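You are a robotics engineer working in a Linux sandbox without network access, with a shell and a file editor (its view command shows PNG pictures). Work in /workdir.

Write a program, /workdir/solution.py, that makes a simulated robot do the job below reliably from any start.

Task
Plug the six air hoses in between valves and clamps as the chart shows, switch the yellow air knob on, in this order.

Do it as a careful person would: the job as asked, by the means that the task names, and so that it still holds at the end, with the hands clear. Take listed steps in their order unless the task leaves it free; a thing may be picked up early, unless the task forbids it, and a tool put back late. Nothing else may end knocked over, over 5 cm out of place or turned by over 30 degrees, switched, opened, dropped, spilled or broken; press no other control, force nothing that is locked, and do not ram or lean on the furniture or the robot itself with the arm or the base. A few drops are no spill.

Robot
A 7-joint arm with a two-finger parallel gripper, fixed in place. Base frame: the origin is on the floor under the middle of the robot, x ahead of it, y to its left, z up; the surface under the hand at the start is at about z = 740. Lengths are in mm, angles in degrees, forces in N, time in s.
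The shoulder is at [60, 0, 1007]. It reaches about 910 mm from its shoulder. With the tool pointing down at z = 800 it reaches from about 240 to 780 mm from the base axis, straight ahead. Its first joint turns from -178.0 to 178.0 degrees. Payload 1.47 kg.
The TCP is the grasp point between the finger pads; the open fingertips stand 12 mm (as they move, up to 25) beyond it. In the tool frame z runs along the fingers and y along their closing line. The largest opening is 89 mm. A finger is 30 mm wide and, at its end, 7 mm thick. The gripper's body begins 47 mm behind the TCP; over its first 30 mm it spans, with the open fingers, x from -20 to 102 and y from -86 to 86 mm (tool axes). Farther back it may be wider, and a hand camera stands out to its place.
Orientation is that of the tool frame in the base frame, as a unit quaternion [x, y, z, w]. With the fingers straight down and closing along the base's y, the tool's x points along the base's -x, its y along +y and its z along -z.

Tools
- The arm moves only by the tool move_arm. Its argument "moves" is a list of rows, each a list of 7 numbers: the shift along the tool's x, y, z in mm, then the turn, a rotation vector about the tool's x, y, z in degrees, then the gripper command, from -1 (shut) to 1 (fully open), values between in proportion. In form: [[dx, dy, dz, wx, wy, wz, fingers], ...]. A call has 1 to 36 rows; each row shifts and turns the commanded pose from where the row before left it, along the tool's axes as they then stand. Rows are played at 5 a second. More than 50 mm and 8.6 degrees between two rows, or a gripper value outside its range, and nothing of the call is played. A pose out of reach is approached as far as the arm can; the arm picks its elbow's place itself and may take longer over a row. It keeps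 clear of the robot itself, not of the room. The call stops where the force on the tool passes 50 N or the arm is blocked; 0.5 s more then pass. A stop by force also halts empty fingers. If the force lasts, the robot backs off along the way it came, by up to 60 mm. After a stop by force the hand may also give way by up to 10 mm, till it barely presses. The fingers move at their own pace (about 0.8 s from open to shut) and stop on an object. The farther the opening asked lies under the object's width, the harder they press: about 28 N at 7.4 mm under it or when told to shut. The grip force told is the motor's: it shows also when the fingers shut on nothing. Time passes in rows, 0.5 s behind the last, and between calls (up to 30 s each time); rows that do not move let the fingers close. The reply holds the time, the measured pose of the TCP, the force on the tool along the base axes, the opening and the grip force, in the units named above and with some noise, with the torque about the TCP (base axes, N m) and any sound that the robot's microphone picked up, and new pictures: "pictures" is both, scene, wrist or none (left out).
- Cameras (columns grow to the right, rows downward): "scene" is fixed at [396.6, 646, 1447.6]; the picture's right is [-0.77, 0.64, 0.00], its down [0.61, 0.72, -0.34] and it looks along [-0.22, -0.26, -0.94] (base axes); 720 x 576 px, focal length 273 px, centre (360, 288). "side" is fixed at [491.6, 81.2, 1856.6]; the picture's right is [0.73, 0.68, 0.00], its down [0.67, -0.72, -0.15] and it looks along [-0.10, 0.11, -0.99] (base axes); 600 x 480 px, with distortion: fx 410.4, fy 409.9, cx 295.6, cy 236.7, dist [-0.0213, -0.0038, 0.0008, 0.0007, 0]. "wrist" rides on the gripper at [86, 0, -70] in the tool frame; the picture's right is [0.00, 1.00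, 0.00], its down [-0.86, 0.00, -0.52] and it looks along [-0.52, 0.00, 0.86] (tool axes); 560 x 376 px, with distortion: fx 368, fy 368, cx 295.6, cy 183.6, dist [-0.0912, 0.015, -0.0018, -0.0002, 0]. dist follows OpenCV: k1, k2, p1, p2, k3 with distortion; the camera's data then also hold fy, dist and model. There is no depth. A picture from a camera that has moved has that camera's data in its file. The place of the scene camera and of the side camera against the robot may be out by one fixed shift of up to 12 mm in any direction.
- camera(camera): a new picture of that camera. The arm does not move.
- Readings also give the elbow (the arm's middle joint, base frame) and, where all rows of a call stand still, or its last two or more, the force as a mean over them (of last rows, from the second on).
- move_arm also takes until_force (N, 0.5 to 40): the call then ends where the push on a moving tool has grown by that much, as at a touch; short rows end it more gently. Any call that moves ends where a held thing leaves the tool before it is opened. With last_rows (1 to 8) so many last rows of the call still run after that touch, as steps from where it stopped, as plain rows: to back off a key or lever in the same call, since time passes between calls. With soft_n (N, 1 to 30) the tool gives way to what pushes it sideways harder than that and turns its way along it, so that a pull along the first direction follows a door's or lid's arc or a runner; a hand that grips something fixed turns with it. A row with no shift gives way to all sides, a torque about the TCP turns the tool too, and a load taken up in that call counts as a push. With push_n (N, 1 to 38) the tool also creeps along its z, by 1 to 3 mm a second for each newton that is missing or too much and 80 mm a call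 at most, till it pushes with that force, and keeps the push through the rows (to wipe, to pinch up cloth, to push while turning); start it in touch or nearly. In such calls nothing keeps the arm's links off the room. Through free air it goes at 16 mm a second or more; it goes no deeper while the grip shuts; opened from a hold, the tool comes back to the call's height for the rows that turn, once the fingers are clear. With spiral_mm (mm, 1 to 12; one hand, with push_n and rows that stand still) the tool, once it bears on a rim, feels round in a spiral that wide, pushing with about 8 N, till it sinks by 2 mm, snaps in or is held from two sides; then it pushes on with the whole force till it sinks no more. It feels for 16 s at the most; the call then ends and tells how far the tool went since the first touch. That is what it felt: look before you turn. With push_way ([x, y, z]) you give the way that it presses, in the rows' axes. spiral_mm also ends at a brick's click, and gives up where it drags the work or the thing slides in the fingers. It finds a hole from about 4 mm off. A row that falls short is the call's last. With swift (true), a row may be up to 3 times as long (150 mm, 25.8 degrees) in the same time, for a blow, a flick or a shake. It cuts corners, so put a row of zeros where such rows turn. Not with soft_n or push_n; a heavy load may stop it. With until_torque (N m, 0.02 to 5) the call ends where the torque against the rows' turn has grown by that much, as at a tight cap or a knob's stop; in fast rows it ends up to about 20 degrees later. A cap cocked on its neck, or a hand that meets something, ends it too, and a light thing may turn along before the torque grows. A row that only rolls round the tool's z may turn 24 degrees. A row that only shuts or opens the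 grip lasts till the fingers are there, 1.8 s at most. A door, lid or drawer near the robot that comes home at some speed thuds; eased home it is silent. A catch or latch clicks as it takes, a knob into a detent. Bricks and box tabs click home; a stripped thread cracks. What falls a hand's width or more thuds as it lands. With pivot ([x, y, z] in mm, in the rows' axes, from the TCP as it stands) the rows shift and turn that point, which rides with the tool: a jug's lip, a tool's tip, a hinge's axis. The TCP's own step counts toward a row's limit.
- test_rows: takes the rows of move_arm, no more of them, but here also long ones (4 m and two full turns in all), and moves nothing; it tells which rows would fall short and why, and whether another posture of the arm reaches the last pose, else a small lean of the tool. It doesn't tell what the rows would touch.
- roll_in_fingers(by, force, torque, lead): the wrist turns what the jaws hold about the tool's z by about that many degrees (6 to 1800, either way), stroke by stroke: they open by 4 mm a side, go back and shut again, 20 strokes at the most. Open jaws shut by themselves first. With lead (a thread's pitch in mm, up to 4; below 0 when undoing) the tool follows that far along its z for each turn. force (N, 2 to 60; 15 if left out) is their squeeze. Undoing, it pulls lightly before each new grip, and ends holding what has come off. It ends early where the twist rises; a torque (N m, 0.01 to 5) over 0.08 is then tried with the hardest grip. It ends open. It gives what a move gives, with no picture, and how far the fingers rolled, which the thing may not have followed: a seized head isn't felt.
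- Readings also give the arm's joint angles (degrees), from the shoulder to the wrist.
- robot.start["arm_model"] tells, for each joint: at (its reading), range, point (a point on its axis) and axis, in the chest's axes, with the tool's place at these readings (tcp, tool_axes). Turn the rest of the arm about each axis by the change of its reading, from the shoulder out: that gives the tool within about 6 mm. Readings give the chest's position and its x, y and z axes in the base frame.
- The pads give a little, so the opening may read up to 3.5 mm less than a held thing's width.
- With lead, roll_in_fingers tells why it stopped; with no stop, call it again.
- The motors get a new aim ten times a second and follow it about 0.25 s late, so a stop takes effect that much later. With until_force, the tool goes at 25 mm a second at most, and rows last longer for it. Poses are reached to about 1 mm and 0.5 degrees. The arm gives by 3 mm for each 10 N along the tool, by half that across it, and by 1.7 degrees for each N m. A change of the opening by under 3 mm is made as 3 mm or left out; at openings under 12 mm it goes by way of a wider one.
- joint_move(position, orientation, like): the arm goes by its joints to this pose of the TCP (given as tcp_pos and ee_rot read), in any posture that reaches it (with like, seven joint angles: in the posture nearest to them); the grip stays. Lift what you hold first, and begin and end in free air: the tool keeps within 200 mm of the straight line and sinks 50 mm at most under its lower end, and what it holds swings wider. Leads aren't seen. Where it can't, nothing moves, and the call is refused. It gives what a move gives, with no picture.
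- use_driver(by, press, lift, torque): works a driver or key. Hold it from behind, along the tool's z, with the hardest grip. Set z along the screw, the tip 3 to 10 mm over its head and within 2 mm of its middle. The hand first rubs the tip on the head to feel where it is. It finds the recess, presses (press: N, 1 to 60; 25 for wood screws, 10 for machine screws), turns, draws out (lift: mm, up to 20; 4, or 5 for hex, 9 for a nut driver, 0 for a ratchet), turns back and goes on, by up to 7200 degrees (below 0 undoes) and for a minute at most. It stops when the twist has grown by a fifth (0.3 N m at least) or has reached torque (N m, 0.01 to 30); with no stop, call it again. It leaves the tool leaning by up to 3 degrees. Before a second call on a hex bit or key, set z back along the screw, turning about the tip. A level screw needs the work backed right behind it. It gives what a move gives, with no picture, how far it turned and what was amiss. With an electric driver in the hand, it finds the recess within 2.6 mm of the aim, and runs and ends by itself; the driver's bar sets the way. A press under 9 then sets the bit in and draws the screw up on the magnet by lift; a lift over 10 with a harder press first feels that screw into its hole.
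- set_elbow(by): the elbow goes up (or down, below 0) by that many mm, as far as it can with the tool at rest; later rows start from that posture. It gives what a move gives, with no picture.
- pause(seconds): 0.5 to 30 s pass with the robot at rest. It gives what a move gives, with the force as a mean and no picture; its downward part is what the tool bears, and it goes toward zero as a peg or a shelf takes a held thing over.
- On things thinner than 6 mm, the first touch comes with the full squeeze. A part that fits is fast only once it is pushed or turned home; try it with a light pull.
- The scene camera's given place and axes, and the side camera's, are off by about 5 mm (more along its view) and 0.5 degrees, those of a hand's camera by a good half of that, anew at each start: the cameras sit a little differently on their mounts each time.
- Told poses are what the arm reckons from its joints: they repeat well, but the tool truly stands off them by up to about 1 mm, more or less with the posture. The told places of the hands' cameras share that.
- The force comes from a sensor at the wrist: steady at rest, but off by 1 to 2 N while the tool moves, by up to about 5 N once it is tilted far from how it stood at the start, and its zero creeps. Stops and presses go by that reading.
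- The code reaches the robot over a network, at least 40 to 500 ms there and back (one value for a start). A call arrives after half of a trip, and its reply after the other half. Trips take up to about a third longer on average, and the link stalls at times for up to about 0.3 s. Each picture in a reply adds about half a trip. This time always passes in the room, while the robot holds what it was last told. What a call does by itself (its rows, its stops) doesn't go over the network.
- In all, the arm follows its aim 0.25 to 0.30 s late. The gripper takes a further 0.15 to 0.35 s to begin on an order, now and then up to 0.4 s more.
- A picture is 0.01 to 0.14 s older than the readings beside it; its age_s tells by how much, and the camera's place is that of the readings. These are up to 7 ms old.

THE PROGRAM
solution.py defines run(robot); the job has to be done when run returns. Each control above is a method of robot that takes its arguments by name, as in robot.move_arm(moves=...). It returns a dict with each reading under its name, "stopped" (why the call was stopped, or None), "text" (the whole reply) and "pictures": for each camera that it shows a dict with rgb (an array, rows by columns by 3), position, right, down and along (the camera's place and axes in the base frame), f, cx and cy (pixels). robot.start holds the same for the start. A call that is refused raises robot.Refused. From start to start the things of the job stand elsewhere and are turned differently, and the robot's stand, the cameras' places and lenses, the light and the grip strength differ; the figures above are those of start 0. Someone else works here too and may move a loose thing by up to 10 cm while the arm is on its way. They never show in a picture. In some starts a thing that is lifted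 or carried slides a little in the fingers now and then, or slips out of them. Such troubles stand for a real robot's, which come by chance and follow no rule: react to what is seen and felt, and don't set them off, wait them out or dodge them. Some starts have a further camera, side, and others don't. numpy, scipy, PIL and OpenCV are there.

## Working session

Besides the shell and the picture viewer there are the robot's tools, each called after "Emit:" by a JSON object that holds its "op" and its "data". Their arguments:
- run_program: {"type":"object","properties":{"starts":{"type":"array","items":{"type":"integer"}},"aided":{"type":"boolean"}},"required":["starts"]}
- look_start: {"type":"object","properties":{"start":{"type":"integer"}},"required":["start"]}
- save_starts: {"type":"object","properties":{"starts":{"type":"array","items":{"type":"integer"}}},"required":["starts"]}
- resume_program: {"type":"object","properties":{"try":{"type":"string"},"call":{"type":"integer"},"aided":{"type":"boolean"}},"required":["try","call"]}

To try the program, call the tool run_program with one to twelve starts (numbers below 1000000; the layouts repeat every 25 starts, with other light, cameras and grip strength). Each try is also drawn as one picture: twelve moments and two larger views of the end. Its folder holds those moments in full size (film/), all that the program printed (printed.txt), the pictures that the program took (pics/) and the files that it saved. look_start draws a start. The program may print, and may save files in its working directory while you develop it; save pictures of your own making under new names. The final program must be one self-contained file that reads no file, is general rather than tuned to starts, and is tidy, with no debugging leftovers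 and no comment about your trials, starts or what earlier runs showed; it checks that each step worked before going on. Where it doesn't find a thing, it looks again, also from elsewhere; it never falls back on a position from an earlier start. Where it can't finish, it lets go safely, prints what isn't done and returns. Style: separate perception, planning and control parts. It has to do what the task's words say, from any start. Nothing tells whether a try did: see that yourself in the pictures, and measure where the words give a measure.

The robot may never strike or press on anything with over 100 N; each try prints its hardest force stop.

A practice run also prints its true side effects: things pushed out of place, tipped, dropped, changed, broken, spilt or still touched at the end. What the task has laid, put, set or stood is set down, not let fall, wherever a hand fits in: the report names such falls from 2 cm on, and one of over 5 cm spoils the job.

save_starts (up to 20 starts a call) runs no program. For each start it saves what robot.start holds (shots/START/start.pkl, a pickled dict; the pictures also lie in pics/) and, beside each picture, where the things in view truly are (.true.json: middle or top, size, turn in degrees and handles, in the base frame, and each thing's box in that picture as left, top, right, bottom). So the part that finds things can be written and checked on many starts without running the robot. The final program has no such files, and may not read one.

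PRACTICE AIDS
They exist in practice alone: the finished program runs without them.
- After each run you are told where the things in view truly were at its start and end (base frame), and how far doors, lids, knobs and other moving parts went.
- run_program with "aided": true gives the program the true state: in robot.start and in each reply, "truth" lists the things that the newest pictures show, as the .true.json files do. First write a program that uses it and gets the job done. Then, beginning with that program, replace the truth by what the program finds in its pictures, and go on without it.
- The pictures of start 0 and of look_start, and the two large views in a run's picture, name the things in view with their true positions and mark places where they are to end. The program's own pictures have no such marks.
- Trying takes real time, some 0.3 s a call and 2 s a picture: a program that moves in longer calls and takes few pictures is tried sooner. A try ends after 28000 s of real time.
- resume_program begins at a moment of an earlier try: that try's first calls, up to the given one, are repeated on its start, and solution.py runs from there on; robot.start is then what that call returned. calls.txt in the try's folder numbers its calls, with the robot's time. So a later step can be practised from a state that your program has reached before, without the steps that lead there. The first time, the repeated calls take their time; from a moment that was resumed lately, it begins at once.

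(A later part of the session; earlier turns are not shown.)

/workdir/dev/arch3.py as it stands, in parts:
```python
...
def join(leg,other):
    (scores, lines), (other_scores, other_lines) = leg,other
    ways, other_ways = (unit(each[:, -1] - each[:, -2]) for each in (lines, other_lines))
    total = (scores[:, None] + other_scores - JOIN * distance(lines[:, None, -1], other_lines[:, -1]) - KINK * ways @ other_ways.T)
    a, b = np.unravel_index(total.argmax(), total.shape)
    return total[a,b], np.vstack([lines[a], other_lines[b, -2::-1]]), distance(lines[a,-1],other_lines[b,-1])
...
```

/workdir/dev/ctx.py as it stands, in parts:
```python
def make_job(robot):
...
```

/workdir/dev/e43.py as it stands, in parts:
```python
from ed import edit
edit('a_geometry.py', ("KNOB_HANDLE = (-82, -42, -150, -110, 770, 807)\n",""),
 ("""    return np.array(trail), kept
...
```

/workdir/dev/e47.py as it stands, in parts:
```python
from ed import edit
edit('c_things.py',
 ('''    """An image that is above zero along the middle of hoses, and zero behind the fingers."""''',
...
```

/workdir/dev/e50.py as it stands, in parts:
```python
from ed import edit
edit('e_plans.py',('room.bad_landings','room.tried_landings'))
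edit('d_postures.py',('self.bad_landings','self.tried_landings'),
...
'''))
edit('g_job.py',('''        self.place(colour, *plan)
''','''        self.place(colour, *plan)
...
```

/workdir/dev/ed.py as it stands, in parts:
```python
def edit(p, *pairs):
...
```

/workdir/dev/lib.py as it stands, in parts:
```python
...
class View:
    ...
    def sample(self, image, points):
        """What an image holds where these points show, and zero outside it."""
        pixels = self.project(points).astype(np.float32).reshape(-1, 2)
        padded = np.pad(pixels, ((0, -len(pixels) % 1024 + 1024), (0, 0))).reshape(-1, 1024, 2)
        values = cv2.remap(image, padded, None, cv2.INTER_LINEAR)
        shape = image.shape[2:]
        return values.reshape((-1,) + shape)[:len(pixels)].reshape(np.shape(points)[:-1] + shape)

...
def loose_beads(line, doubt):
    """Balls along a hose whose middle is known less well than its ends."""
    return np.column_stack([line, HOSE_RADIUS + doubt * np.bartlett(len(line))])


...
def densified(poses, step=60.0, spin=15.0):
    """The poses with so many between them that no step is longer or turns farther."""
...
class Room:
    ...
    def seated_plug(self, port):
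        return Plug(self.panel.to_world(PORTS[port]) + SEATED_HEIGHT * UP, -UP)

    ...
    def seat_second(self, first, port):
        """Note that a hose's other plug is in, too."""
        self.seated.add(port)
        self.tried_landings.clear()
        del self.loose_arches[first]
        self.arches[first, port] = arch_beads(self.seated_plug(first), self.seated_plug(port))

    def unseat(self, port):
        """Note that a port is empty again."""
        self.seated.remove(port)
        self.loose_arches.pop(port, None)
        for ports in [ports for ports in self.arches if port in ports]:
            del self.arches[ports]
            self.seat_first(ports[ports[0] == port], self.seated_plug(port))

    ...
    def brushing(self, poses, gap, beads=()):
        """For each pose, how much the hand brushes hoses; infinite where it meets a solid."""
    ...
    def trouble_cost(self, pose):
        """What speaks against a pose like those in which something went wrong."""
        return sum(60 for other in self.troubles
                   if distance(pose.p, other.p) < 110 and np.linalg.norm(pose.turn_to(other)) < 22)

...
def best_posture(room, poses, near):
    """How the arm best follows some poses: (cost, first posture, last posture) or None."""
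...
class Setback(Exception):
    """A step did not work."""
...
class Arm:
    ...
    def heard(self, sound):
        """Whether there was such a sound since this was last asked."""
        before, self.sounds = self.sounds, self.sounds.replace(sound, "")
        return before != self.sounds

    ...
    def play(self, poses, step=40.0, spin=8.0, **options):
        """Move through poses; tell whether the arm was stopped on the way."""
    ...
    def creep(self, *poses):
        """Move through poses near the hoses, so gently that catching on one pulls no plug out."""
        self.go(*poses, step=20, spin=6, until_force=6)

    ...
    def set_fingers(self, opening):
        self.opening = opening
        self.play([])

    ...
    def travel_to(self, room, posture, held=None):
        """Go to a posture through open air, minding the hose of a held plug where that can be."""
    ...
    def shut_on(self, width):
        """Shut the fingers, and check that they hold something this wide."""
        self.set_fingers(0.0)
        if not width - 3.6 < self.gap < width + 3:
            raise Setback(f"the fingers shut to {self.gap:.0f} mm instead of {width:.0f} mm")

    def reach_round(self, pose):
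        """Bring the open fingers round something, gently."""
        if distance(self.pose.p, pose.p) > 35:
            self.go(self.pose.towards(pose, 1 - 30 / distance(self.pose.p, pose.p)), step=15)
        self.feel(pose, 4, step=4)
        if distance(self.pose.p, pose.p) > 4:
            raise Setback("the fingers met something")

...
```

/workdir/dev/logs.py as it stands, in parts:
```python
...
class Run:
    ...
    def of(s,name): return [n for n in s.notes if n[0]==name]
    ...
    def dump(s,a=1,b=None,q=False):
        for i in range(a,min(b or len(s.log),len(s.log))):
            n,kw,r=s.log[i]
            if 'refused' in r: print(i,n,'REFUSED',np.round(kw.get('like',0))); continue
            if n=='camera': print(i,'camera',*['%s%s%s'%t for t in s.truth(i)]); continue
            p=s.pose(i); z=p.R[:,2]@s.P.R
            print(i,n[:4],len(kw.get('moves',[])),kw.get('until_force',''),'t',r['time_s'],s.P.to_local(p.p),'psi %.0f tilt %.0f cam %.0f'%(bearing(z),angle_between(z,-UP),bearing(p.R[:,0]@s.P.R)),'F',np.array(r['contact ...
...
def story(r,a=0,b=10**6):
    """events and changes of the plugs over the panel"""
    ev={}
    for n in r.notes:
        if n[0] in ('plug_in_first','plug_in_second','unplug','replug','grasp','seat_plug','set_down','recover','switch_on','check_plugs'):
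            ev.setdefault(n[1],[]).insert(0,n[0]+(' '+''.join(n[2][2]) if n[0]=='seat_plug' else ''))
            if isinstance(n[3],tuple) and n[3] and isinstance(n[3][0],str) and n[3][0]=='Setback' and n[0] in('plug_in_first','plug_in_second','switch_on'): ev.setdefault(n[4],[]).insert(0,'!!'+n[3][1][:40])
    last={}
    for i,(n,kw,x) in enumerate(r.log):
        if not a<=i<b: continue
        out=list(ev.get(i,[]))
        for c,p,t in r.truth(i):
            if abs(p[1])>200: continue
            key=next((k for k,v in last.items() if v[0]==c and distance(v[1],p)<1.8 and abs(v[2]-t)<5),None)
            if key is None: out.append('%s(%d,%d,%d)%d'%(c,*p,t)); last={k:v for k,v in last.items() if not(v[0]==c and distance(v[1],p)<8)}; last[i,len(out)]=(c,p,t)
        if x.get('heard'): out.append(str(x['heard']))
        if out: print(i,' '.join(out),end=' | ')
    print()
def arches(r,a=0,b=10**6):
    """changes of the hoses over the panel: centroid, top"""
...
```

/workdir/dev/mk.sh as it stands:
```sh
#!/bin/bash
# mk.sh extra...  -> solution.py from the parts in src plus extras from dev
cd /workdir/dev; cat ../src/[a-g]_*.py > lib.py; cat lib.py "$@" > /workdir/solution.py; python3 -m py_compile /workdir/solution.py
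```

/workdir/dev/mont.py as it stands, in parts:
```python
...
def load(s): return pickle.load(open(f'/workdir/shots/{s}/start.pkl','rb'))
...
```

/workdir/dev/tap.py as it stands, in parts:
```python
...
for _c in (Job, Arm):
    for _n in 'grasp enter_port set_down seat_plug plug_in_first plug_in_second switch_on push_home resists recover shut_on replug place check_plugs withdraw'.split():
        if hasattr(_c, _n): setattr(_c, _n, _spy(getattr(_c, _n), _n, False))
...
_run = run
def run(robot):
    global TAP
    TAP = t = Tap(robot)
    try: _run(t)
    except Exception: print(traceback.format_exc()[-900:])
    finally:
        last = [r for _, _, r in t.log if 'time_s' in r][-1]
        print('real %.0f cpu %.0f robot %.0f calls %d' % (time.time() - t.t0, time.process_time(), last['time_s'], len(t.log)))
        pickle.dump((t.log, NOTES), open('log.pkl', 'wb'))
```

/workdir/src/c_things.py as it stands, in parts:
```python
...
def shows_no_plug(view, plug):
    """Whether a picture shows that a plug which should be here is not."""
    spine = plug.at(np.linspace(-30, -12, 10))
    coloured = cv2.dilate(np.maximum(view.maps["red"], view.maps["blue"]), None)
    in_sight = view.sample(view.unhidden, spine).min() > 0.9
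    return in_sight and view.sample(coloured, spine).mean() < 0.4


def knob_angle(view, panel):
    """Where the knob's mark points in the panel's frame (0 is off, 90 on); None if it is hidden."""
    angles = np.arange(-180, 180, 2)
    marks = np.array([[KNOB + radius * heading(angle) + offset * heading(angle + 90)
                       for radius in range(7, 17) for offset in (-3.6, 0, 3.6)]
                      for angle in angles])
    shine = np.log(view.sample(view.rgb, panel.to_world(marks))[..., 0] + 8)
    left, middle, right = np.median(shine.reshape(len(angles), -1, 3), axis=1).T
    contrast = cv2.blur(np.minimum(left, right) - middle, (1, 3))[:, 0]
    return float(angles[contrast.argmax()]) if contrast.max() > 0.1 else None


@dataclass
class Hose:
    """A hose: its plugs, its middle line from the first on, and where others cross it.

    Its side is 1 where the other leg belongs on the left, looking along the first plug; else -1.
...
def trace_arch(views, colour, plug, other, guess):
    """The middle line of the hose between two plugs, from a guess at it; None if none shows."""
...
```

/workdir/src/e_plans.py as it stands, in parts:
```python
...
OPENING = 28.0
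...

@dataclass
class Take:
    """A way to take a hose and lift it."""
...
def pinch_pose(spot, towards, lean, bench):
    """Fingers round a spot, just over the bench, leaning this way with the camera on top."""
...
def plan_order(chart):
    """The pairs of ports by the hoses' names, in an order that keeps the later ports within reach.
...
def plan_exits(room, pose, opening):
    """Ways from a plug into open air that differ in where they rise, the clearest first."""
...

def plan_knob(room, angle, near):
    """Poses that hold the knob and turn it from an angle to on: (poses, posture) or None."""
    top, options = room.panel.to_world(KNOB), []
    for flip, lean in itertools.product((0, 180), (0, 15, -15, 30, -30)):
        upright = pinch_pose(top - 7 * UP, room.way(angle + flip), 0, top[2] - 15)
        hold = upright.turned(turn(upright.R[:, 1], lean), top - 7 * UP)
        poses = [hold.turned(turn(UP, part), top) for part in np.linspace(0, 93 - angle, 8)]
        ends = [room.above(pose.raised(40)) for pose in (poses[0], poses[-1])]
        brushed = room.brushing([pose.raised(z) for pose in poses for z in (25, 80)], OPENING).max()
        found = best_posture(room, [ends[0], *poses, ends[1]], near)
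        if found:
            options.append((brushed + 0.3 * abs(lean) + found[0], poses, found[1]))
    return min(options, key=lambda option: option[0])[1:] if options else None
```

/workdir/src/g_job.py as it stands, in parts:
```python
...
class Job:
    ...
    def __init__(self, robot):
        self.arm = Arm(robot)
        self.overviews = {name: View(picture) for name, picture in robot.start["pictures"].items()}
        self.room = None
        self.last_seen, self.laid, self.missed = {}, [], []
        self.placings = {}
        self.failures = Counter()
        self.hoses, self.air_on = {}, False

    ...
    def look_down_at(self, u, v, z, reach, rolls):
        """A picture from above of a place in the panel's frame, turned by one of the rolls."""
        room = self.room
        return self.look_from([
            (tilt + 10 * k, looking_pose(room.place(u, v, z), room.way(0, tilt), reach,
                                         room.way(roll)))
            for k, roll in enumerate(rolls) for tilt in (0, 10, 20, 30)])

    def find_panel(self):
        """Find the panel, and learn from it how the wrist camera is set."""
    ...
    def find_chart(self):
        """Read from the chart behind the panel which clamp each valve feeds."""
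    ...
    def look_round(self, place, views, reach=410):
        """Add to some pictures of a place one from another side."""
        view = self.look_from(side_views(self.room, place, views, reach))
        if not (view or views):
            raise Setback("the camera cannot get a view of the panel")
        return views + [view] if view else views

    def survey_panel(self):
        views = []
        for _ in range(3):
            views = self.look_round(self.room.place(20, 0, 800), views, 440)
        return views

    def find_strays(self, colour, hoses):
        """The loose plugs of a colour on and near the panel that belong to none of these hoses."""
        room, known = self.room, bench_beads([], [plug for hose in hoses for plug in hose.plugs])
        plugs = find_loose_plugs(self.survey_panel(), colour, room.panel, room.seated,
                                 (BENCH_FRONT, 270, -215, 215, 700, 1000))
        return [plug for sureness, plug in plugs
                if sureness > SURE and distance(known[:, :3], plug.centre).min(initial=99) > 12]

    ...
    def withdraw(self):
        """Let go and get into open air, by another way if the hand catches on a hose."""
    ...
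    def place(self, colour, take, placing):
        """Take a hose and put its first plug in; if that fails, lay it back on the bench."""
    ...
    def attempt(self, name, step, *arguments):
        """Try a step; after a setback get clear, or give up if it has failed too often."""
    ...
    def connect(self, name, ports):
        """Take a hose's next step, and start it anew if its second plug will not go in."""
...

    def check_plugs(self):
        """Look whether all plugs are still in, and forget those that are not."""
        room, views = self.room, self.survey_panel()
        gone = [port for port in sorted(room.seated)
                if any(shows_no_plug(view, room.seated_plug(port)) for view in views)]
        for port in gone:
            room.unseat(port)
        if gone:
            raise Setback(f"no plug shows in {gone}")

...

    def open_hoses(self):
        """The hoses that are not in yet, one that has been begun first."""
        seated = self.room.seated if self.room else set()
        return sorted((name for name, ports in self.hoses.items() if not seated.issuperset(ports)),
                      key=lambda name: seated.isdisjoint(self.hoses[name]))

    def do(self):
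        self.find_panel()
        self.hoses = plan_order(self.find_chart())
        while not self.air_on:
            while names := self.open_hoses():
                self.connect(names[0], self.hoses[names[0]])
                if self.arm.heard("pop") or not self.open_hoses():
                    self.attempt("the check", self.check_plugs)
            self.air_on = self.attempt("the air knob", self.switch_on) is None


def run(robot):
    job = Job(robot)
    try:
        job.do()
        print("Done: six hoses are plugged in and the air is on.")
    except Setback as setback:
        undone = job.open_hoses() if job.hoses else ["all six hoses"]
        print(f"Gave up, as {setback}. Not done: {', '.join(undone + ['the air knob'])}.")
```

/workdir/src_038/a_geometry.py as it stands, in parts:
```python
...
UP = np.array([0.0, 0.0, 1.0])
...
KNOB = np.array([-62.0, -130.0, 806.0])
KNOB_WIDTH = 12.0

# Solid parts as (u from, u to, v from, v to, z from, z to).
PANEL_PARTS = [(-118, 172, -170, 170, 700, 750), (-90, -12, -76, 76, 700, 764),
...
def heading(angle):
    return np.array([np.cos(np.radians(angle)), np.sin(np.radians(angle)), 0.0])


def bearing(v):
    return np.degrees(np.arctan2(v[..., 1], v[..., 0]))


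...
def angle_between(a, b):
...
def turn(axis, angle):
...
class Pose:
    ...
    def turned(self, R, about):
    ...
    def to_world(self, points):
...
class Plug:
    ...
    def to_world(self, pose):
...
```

```bash
cd /workdir/dev; cat ed.py; cat > e51.py <<'EOF'
from ed import edit
edit('a_geometry.py',
 ("KNOB_WIDTH = 12.0\n", "KNOB_WIDTH = 12.0\nOFF, ON = 0.0, 90.0\n"))
edit('c_things.py',
 (("def knob_angle(view, panel):", "@dataclass\nclass Hose"), '''def knob_angle(view, panel):
    """Where the knob's dark mark points in the panel's frame; None if it is hidden."""
    angles = np.arange(OFF - 12, ON + 13, 2)
    marks = np.array([[KNOB + radius * heading(angle) + offset * heading(angle + 90)
                       for radius in range(7, 17) for offset in (-3.6, 0, 3.6)]
                      for angle in angles])
    shine = np.log(view.sample(view.rgb, panel.to_world(marks)).max(axis=-1) + 8)
    left, middle, right = np.median(shine.reshape(len(angles), -1, 3), axis=1).T
    contrast = cv2.blur(np.minimum(left, right) - middle, (1, 3))[:, 0]
    angle = angles[contrast.argmax()]
    if contrast.max() < 0.4:
        return None
    return OFF if angle < OFF + 9 else ON if angle > ON - 9 else angle


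'''))
edit('e_plans.py',
 (("def plan_knob(room, angle, near):", None), '''def plan_knob(room, angle, goal, near):
    """How to turn the knob from an angle to another: (way in, poses, posture) or None."""
    top, options, best, limit = room.panel.to_world(KNOB), [], None, np.inf
    turns = np.linspace(0, goal - angle + 3 * np.sign(goal - angle), 8)
    for flip, lean, roll in itertools.product((0, 180), (0, 15, 30, 45, 60, 70), (0, 180)):
        hold = pinch_pose(top - 7 * UP, room.way(angle + flip), lean, top[2] - 19)
        hold = hold.turned(turn(hold.R[:, 2], roll), hold.p)
        poses = [hold.turned(turn(UP, part), top) for part in turns]
        options.append((room.brushing(poses, OPENING).max() + 0.5 * lean
                        + room.trouble_cost(hold), poses))
    for cost, poses in sorted(options, key=lambda option: option[0]):
        if cost + 20 >= limit:
            break
        ways = [plan_exits(room, pose, OPENING) for pose in (poses[0], poses[-1])]
        path = ways[0][0][::-1] + poses + ways[1][0] if all(ways) else None
        if found := path and best_posture(room, path, near):
            cost += found[0] + room.brushing(densified(path), OPENING).max()
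            if cost < limit:
                best, limit = (path[:3], poses, found[1]), cost
    return best
'''))
edit('g_job.py',
 ("self.hoses, self.air_on = {}, False", "self.hoses, self.air = {}, OFF"),
 ("views = self.look_round(self.room.place(20, 0, 800), views, 440)", "views = self.look_round(self.room.place(20, 0, height), views, 440)"),
 ("def survey_panel(self):", "def survey_panel(self, height):"),
 ("self.survey_panel(), colour", "self.survey_panel(800), colour"),
 (("    def check_plugs(self):", "    def open_hoses(self):"), '''    def inspect_panel(self):
        """Look whether all plugs are still in, and how the finished hoses arch."""
        room, views = self.room, self.survey_panel(840)
        gone = [port for port in sorted(room.seated)
                if any(shows_no_plug(view, room.seated_plug(port)) for view in views)]
        for port in gone:
            room.unseat(port)
        for ports, beads in room.arches.items():
            line = trace_arch(views, ports[0][1], *map(room.seated_plug, ports), beads[:, :3])
            if line is not None:
                room.arches[ports] = loose_beads(line, 8)
        if gone:
            raise Setback(f"no plug shows in {gone}")

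    def read_knob(self):
        for u, v in ((0, 0), (-50, -50), (50, -50), (-50, 50), (0, -90)):
            view = self.look_down_at(KNOB[0] + u, KNOB[1] + v, KNOB[2], 300, (90, 45, 135, 180))
            angle = knob_angle(view, self.room.panel) if view else None
            if angle is not None:
                return angle
        raise Setback("the knob was not seen")

    def switch_air(self, goal):
        """Turn the air knob to on or off, and see that its mark points there."""
        arm, room = self.arm, self.room
        self.air = self.read_knob()
        if self.air == goal:
            return
        plan = plan_knob(room, self.air, goal, arm.joints)
        if plan is None:
            raise Setback("the knob cannot be reached")
        way, poses, posture = plan
        arm.travel_to(room, posture)
        arm.set_fingers(OPENING)
        arm.creep(*way[1:])
        arm.reach_round(poses[0])
        self.air = None
        arm.shut_on(KNOB_WIDTH)
        arm.play(poses[1:], spin=3, until_torque=0.8)
        self.withdraw()
        self.air = self.read_knob()
        if self.air != goal:
            raise Setback("the knob did not turn all the way")

'''),
 (("    def do(self):", "def run(robot):"), '''    def do(self):
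        """Plug in the hoses, only ever with the air off; then switch it on."""
        self.find_panel()
        self.hoses = plan_order(self.find_chart())
        while (names := self.open_hoses()) or self.air != ON:
            if names and self.air == OFF:
                self.connect(names[0], self.hoses[names[0]])
            else:
                self.attempt("the air knob", self.switch_air, OFF if names else ON)
            if self.arm.heard("pop") or not self.room.loose_arches:
                self.attempt("the check", self.inspect_panel)


'''))
EOF
python3 e51.py; sed -i 's/switch_on/switch_air/g; s/check_plugs/inspect_panel/g' tap.py; sed -i "s/'switch_on','check_plugs'/'switch_on','check_plugs','switch_air','inspect_panel'/; s/'plug_in_second','switch_on'):/'plug_in_second','switch_on','switch_air'):/" logs.py; ./mk.sh tap.py
cat > t49.py <<'EOF'
from logs import *
import time
out=pickle.load(open('/workdir/tmp/arches.pkl','rb'))
for name in out:
    r=Run(name); P,lines,calls=out[name]
    room=[a for m in r.notes if m[0]=='plan_knob' for a in m[2] if isinstance(a,Room)][0]
    for k,l in lines.items():
        if l is not None: room.arches[k]=loose_beads(l,8)
    near=r.of('plan_knob')[0][2][-1]
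    s=''
    for a,g in ((OFF,ON),(ON,OFF)):
        t=time.time(); way,poses,q=plan_knob(room,a,g,near); h=poses[0]
        s+=' | psi %.0f tilt %.0f cam %.0f brush %.0f %.0f  %.1fs'%(bearing(h.R[:,2]@P.R),angle_between(h.R[:,2],-UP),bearing(h.R[:,0]@P.R),room.brushing(poses,OPENING).max(),room.brushing(densified(way),OPENING).max(),time.time()-t)
    print(name,s,flush=True)
EOF
python3 t49.py
```

```text
def edit(p, *pairs):
    p='/workdir/src/'+p if '/' not in p else p
    s=open(p).read()
    for a,b in pairs:
        if isinstance(a,tuple):
            i=s.index(a[0]); j=s.index(a[1],i) if a[1] else len(s); s=s[:i]+b+s[j:]
        else:
            assert s.count(a)==1,(p,a,s.count(a)); s=s.replace(a,b)
    open(p,'w').write(s)
037_start40  | psi 0 tilt 30 cam -0 brush 0 0  2.7s | psi 90 tilt 30 cam 90 brush 0 0  2.5s
037_start41  | psi -0 tilt 45 cam 0 brush 0 0  2.6s | psi 90 tilt 15 cam -90 brush 0 0  2.6s
037_start42  | psi 0 tilt 45 cam 0 brush 0 0  1.0s | psi 90 tilt 45 cam 90 brush 0 0  1.3s
037_start43  | psi 0 tilt 45 cam -0 brush 0 0  1.0s | psi 90 tilt 15 cam -90 brush 0 0  1.9s
037_start44  | psi -0 tilt 15 cam -180 brush 0 0  2.0s | psi 90 tilt 30 cam -90 brush 0 0  2.2s
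037_start46  | psi -0 tilt 45 cam -0 brush 0 0  2.6s | psi 90 tilt 15 cam -90 brush 0 0  2.8s
037_start47  | psi -0 tilt 15 cam -180 brush 0 0  2.6s | psi 90 tilt 60 cam -90 brush 0 0  2.6s
037_start48  | psi -0 tilt 15 cam -180 brush 0 0  1.9s | psi 90 tilt 15 cam -90 brush 0 0  2.2s
037_start49  | psi -0 tilt 45 cam 0 brush 0 0  1.8s | psi 90 tilt 45 cam 90 brush 0 0  2.1s
037_start52  | psi -0 tilt 45 cam 0 brush 0 0  2.1s | psi 90 tilt 15 cam -90 brush 0 0  3.0s
037_start56  | psi -0 tilt 15 cam -180 brush 0 0  2.1s | psi 90 tilt 15 cam -90 brush 0 0  2.3s
038_start60  | psi 0 tilt 45 cam 0 brush 0 0  2.5s | psi 0 tilt 0 cam -90 brush 0 0  1.9s
038_start61  | psi -0 tilt 45 cam -180 brush 15 0  1.2s | psi 90 tilt 60 cam -90 brush 0 0  1.2s
038_start62  | psi -0 tilt 15 cam -180 brush 0 0  2.0s | psi 90 tilt 15 cam -90 brush 0 0  2.8s
038_start64  | psi 0 tilt 45 cam -180 brush 3 0  1.3s | psi 90 tilt 30 cam -90 brush 231 0  4.9s
038_start65  | psi 0 tilt 30 cam -0 brush 8 0  2.4s | psi 90 tilt 15 cam -90 brush 0 0  2.4s
038_start68  | psi 0 tilt 45 cam -180 brush 0 0  1.2s | psi 90 tilt 45 cam -90 brush 0 0  1.3s
038_start69  | psi -0 tilt 15 cam -180 brush 9 0  1.9s | psi 90 tilt 60 cam -90 brush 0 0  2.1s
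038_start70  | psi 0 tilt 30 cam -0 brush 0 0  1.7s | psi 90 tilt 15 cam -90 brush 0 0  1.1s
038_start77  | psi -0 tilt 45 cam 0 brush 0 0  1.6s | psi 90 tilt 15 cam -90 brush 0 0  2.9s
038_start81  | psi 0 tilt 15 cam -180 brush 0 0  2.3s | psi 0 tilt 0 cam -90 brush 7 1  2.4s
039_start66  | psi 0 tilt 60 cam -180 brush 109 13  3.8s | psi 90 tilt 60 cam -90 brush 109 0  2.9s
```

```bash
cd /workdir/dev; cat > e52.py <<'EOF'
from ed import edit
edit('g_job.py',
 ('''        undone = job.open_hoses() if job.hoses else ["all six hoses"]
        print(f"Gave up, as {setback}. Not done: {', '.join(undone + ['the air knob'])}.")''',
  '''        undone = job.open_hoses() if job.hoses else ["all six hoses"]
        undone += ["the air knob"] * (job.air != ON)
        print(f"Gave up, as {setback}. Not done: {', '.join(undone) or 'the last check'}.")'''))
EOF
python3 e52.py; ./mk.sh tap.py; grep -n "1228\.\|1218\.2\|1230\.9" ../runs/039_start66/calls.txt | cut -c1-200; wc -l ../runs/039_start66/calls.txt; python3 resume.py 039_start66 129; cat ctx.py | cut -c1-300; cat > x13.py <<'EOF'
def run(robot):
    job = make_job(robot); job.half_of = lambda colour: 1 if colour == 'blue' else -1
    room = job.room
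    for port in list(room.loose_arches): room.seat_second(port, ('C' if port[0] == '3' else '3', port[1]))
    job.find_panel = lambda: None
    job.find_chart = lambda: {'1': 'B', '2': 'A', '3': 'C'}
    try:
        job.inspect_panel()
        job.do(); print('Done')
        job.switch_air(OFF); job.inspect_panel(); job.switch_air(ON); job.inspect_panel(); print('cycled')
    except Setback as s: print('gave up', s)
EOF
./mk.sh ctx.py x13.py tap.py
```

```text
554:554 1218.2 s move_arm
555:555 1228.2 s move_arm
556:556 1230.9 s joint_move
621 ../runs/039_start66/calls.txt
seated {('B', 'blue'), ('3', 'blue'), ('3', 'red'), ('2', 'blue'), ('A', 'red'), ('A', 'blue'), ('C', 'red'), ('2', 'red'), ('1', 'red'), ('1', 'blue'), ('B', 'red'), ('C', 'blue')}

def make_job(robot):
    robot.start.setdefault('pictures', {})
    job = Job(robot); job.overviews = {}
    room = job.room = Room(Pose(np.array([435.84766, 365.94257, -0.82195]), Rotation.from_matrix(np.array([[0.70861, -0.7056, 0.0], [0.7056, 0.70861, 0.0], [0.0, 0.0, 1.0]])).as_matrix()))
    job.arm.panel = room.panel; job.arm.mount, job.arm.white = np.array([1.53206, -1.52682, -1.30358, -0.1521, -0.06977, -0.0786]), np.array([1.01328, 0.99624, 0.99048])
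    job.arm.opening = 0.0 if job.arm.gap < 17 else job.arm.gap
    room.seated = {('B', 'blue'), ('3', 'blue'), ('3', 'red'), ('2', 'blue'), ('A', 'red'), ('A', 'blue'), ('C', 'red'), ('2', 'red'), ('1', 'red'), ('1', 'blue'), ('B', 'red'), ('C', 'blue')}; room.loose_arches = {('3', 'red'): np.array([[420.11375, 282.53727, 821.47805, 3.0], [420.06373, 283.2892,
    for a, b in [(('1', 'blue'), ('B', 'blue')), (('A', 'blue'), ('2', 'blue')), (('1', 'red'), ('B', 'red')), (('2', 'red'), ('A', 'red')), (('C', 'blue'), ('3', 'blue'))]: room.arches[a, b] = arch_beads(room.seated_plug(a), room.seated_plug(b))
    NOTES.append(('fit_panel', 0, (), _plain((room.panel, job.arm.mount)), 0)); NOTES.append(('plate_white', 0, (), job.arm.white, 0))
    return job
```

Emit:
{"op": "resume_program", "data": {"try": "039_start66", "call": 555, "aided": true}}

```text
start 66: the program ran to its end; ended at 1482 s after 91 calls; force stops 0; side effects: none; picture: runs/040_start66/film.png
truly, at the start (base frame, mm): blue air hose middle [63.0, 528.0, 744.0]; blue hose plug middle [135.0, 438.0, 748.0], turned -73.0 degrees; blue hose plug middle [167.0, 478.0, 748.0], turned 6.0 degrees; blue air hose middle [173.0, 669.0, 744.0]; blue hose plug middle [223.0, 565.0, 748.0], turned -86.0 degrees; blue hose plug middle [263.0, 597.0, 748.0], turned 6.0 degrees; blue air hose middle [256.0, 654.0, 744.0]; blue hose plug middle [324.0, 556.0, 748.0], turned 33.0 degrees; blue hose plug middle [335.0, 607.0, 748.0], turned 46.0 degrees; red air hose middle [646.0, 28.0, 744.0]; red hose plug middle [545.0, 86.0, 748.0], turned 3.0 degrees; red hose plug middle [581.0, 124.0, 748.0], turned -84.0 degrees; red air hose middle [740.0, 119.0, 744.0]; red hose plug middle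 [627.0, 144.0, 748.0], turned 21.0 degrees; red hose plug middle [649.0, 191.0, 748.0], turned -66.0 degrees; red air hose middle [822.0, 213.0, 744.0]
truly, at the end (base frame, mm): blue air hose middle [436.0, 390.0, 904.0]; blue hose plug middle [460.0, 389.0, 797.0], turned -27.0 degrees; blue hose plug middle [380.0, 377.0, 799.0], turned 58.0 degrees; blue air hose middle [410.0, 413.0, 895.0]; blue hose plug middle [414.0, 343.0, 799.0], turned 66.0 degrees; blue hose plug middle [381.0, 468.0, 797.0], turned 31.0 degrees; blue air hose middle [490.0, 251.0, 866.0]; blue hose plug middle [539.0, 310.0, 797.0], turned 28.0 degrees; blue hose plug middle [448.0, 309.0, 800.0], turned 45.0 degrees; red air hose middle [436.0, 385.0, 891.0]; red hose plug middle [509.0, 438.0, 797.0], turned 127.0 degrees; red hose plug middle [353.0, 350.0, 802.0], turned 126.0 degrees; red air hose middle [407.0, 421.0, 894.0]; red hose plug middle [387.0, 317.0, 799.0], turned -44.0 degrees; red hose plug middle [430.0, 518.0, 797.0], turned -77.0 degrees; red air hose middle [503.0, 329.0, 894.0]
Done
cycled
real 343 cpu 39 robot 1482 calls 92
```

```bash
cd /workdir/dev; ./mk.sh tap.py; python3 -c "
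from logs import *
r=Run('040_start66'); r.dump(10,45)
print([(n[0],n[3] if n[0]=='knob_angle' else n[3] is not None) for n in r.notes if n[0] in ('knob_angle','trace_arch')])
"
```

```text
10 join 0  t 1251.9 [-192.5 -129.7  956.9] psi 0 tilt 61 cam 0 F [-0.4  0.8 -1.7] gap 88.3   
11 camera b[ 33.  -1. 798.]1 b[-32.  47. 800.]1 b[-32.  -1. 800.]1 b[ 33. 111. 798.]1 b[  34. -112.  798.]1 b[-32. -49. 801.]2 r[103.  -1. 798.]2 r[-70.  47. 803.]2 r[-69.  -0. 800.]2 r[103. 112. 798.]0
12 join 0  t 1259.9 [ -96.3 -193.7 1166.1] psi -4 tilt 77 cam -94 F [-0.6  1.1 -1.9] gap 88.3   
13 join 0  t 1263.6 [-130.   -90.5 1048.3] psi 0 tilt 60 cam 180 F [-0.4  1.  -1.6] gap 88.3   
14 move 1  t 1265.3 [-129.8  -90.4 1048.6] psi 0 tilt 60 cam -180 F [-0.5  0.9 -1.5] gap 28.4   
15 move 14 6 t 1276.1 [-104.5 -130.8  833. ] psi 0 tilt 60 cam -180 F [-0.3  0.8 -1.6] gap 28.4   
16 move 1  t 1277.0 [ -95.3 -129.4  828.6] psi -0 tilt 60 cam -180 F [-0.1  1.  -1.2] gap 28.4   
17 move 8 4 t 1279.2 [ -70.1 -130.4  813. ] psi 0 tilt 60 cam 180 F [-0.3  1.  -2. ] gap 28.4   
18 move 1  t 1280.8 [ -69.8 -130.5  813.2] psi 0 tilt 60 cam -180 F [-0.4  1.3 -1.3] gap 11.9   
19 move 35  t 1288.7 [ -61.5 -138.6  813.1] psi 91 tilt 60 cam -90 F [-1.5 -0.4 -0.4] gap 11.9 click stopped in row 35: the torque grew by the amount asked; the  
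20 move 1  t 1290.2 [ -61.5 -138.6  813.1] psi 91 tilt 60 cam -90 F [-1.2 -0.6 -0.6] gap 28.1   
21 move 15 6 t 1301.9 [ -60.2 -199.2 1047.8] psi 91 tilt 60 cam -90 F [-1.1 -0.6 -0.8] gap 28.1   
22 join 0  t 1304.3 [   4.5 -259.6 1286.1] psi 14 tilt 96 cam 96 F [-0.6  1.  -1.7] gap 28.1   
23 join 0  t 1306.4 [-192.5 -129.6  956.9] psi -0 tilt 61 cam -1 F [-1.1  0.1 -1.4] gap 28.1   
24 move 1  t 1307.9 [-191.9 -130.   956.1] psi 0 tilt 61 cam -0 F [-0.6  0.8 -1.4] gap 88.8   
25 camera b[ 33.  -1. 798.]1 b[-32.  47. 800.]1 b[-32.  -1. 800.]1 b[ 33. 111. 798.]1 b[  34. -112.  798.]1 b[-32. -49. 801.]2 r[103.  -1. 798.]2 r[-70.  47. 803.]2 r[-69.  -0. 800.]2 r[103. 112. 798.]0
26 join 0  t 1309.8 [-199.5 -184.   959.3] psi -11 tilt 64 cam 36 F [-0.4  1.2 -1.5] gap 88.8   
27 join 0  t 1311.8 [ -76.6 -300.8 1181. ] psi 7 tilt 93 cam 97 F [-0.7  1.  -1.7] gap 88.8   
28 join 0  t 1313.9 [-161.3 -200.3 1043.4] psi 79 tilt 54 cam 162 F [-1.1 -0.4 -0.6] gap 88.8   
29 camera b[ 33.  -1. 798.]1 b[-32.  47. 800.]1 b[-32.  -1. 800.]1 b[ 33. 111. 798.]1 b[  34. -112.  798.]1 b[-32. -49. 801.]2 r[103.  -1. 798.]2 r[-70.  47. 803.]2 r[-69.  -0. 800.]2 r[103. 112. 798.]0
30 join 0  t 1316.4 [  33.7   15.3 1157.4] psi 6 tilt 17 cam -103 F [-0.2  0.4 -0.7] gap 88.8   
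31 join 0  t 1318.7 [ -62.7  256.3 1043.8] psi -41 tilt 54 cam 42 F [-0.3  0.8 -1.5] gap 88.8   
32 camera b[ 33.  -1. 798.]1 b[-32.  47. 800.]1 b[-32.  -1. 800.]1 b[ 33. 111. 798.]1 b[  34. -112.  798.]1 b[-32. -49. 801.]2 r[103.  -1. 798.]2 r[-70.  47. 803.]2 r[-69.  -0. 800.]2 r[103. 112. 798.]0
33 join 0  t 1320.7 [   6.7  109.3 1086.6] psi -56 tilt 12 cam 17 F [-0.7  0.1 -0.6] gap 88.8   
34 join 0  t 1322.2 [  67.9 -155.6 1136.5] psi 61 tilt 35 cam -1 F [-1.  -0.  -0.3] gap 88.8   
35 camera b[ 33.  -1. 798.]1 b[-32.  47. 800.]1 b[-32.  -1. 800.]1 b[ 33. 111. 798.]1 b[  34. -112.  798.]1 b[-32. -49. 801.]2 r[103.  -1. 798.]2 r[-70.  47. 803.]2 r[-69.  -0. 800.]2 r[103. 112. 798.]0
36 join 0  t 1330.7 [  21.9 -303.1 1127.7] psi -69 tilt 32 cam -14 F [-0.3  0.6 -0.5] gap 88.8   
37 join 0  t 1332.5 [ -71.6 -379.2 1235.7] psi -70 tilt 69 cam -0 F [-0.   1.1 -1.2] gap 88.8   
38 join 0  t 1335.0 [-192.5 -129.8  956.6] psi 0 tilt 61 cam 0 F [-0.5  0.8 -1.5] gap 88.8   
39 camera b[ 33.  -1. 798.]1 b[-32.  47. 800.]1 b[-32.  -1. 800.]1 b[ 33. 111. 798.]1 b[  34. -112.  798.]1 b[-32. -49. 801.]2 r[103.  -1. 798.]2 r[-70.  47. 803.]2 r[-69.  -0. 800.]2 r[103. 112. 798.]0
40 join 0  t 1342.5 [-300.9 -491.2 1104.5] psi -110 tilt 43 cam -94 F [-0.2 -0.1 -0.7] gap 88.8   
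41 join 0  t 1344.4 [-204.1 -364.2 1023.2] psi 158 tilt 14 cam -109 F [-0.6 -0.4 -0.5] gap 88.8   
42 join 0  t 1346.2 [ -61.7 -198.5 1048.1] psi 90 tilt 60 cam -90 F [-1.  -0.3 -0.2] gap 88.8   
43 move 1  t 1347.9 [ -61.6 -198.4 1048.2] psi 90 tilt 60 cam -90 F [-1.3 -0.6 -0.5] gap 28.1   
44 move 12 6 t 1357.8 [ -62.  -173.3  833.7] psi 90 tilt 60 cam -90 F [-1.1 -0.8 -0.5] gap 28.1   
[('trace_arch', True), ('trace_arch', True), ('trace_arch', True), ('trace_arch', True), ('trace_arch', True), ('trace_arch', True), ('knob_angle', 0.0), ('knob_angle', 90.0), ('trace_arch', True), ('trace_arch', True), ('trace_arch', True), ('trace_arch', True), ('trace_arch', True), ('trace_arch', True), ('knob_angle', 90.0), ('knob_angle', 0.0), ('trace_arch', True), ('trace_arch', True), ('trace_arch', True), ('trace_arch', True), ('trace_arch', True), ('trace_arch', True), ('knob_angle', 0.0), ('knob_angle', 90.0), ('trace_arch', True), ('trace_arch', True), ('trace_arch', False), ('trace_arch', True), ('trace_arch', True), ('trace_arch', True)]
```

View /workdir/runs/040_start66/film.png

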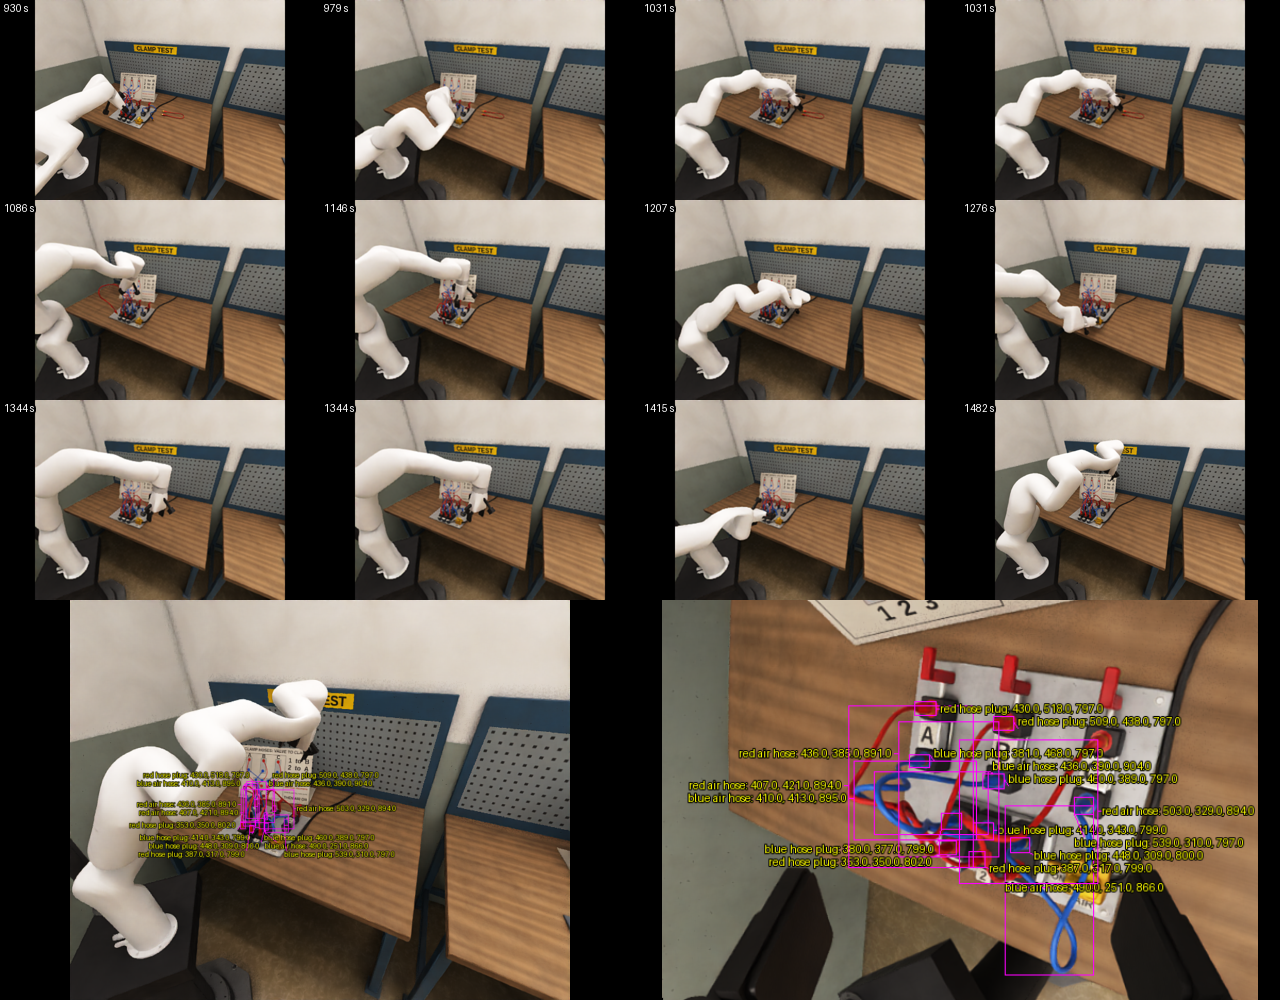

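```bash
cd /workdir; cp -r src src_040; cd dev; ./mk.sh tap.py
```

```text
(no output)
```

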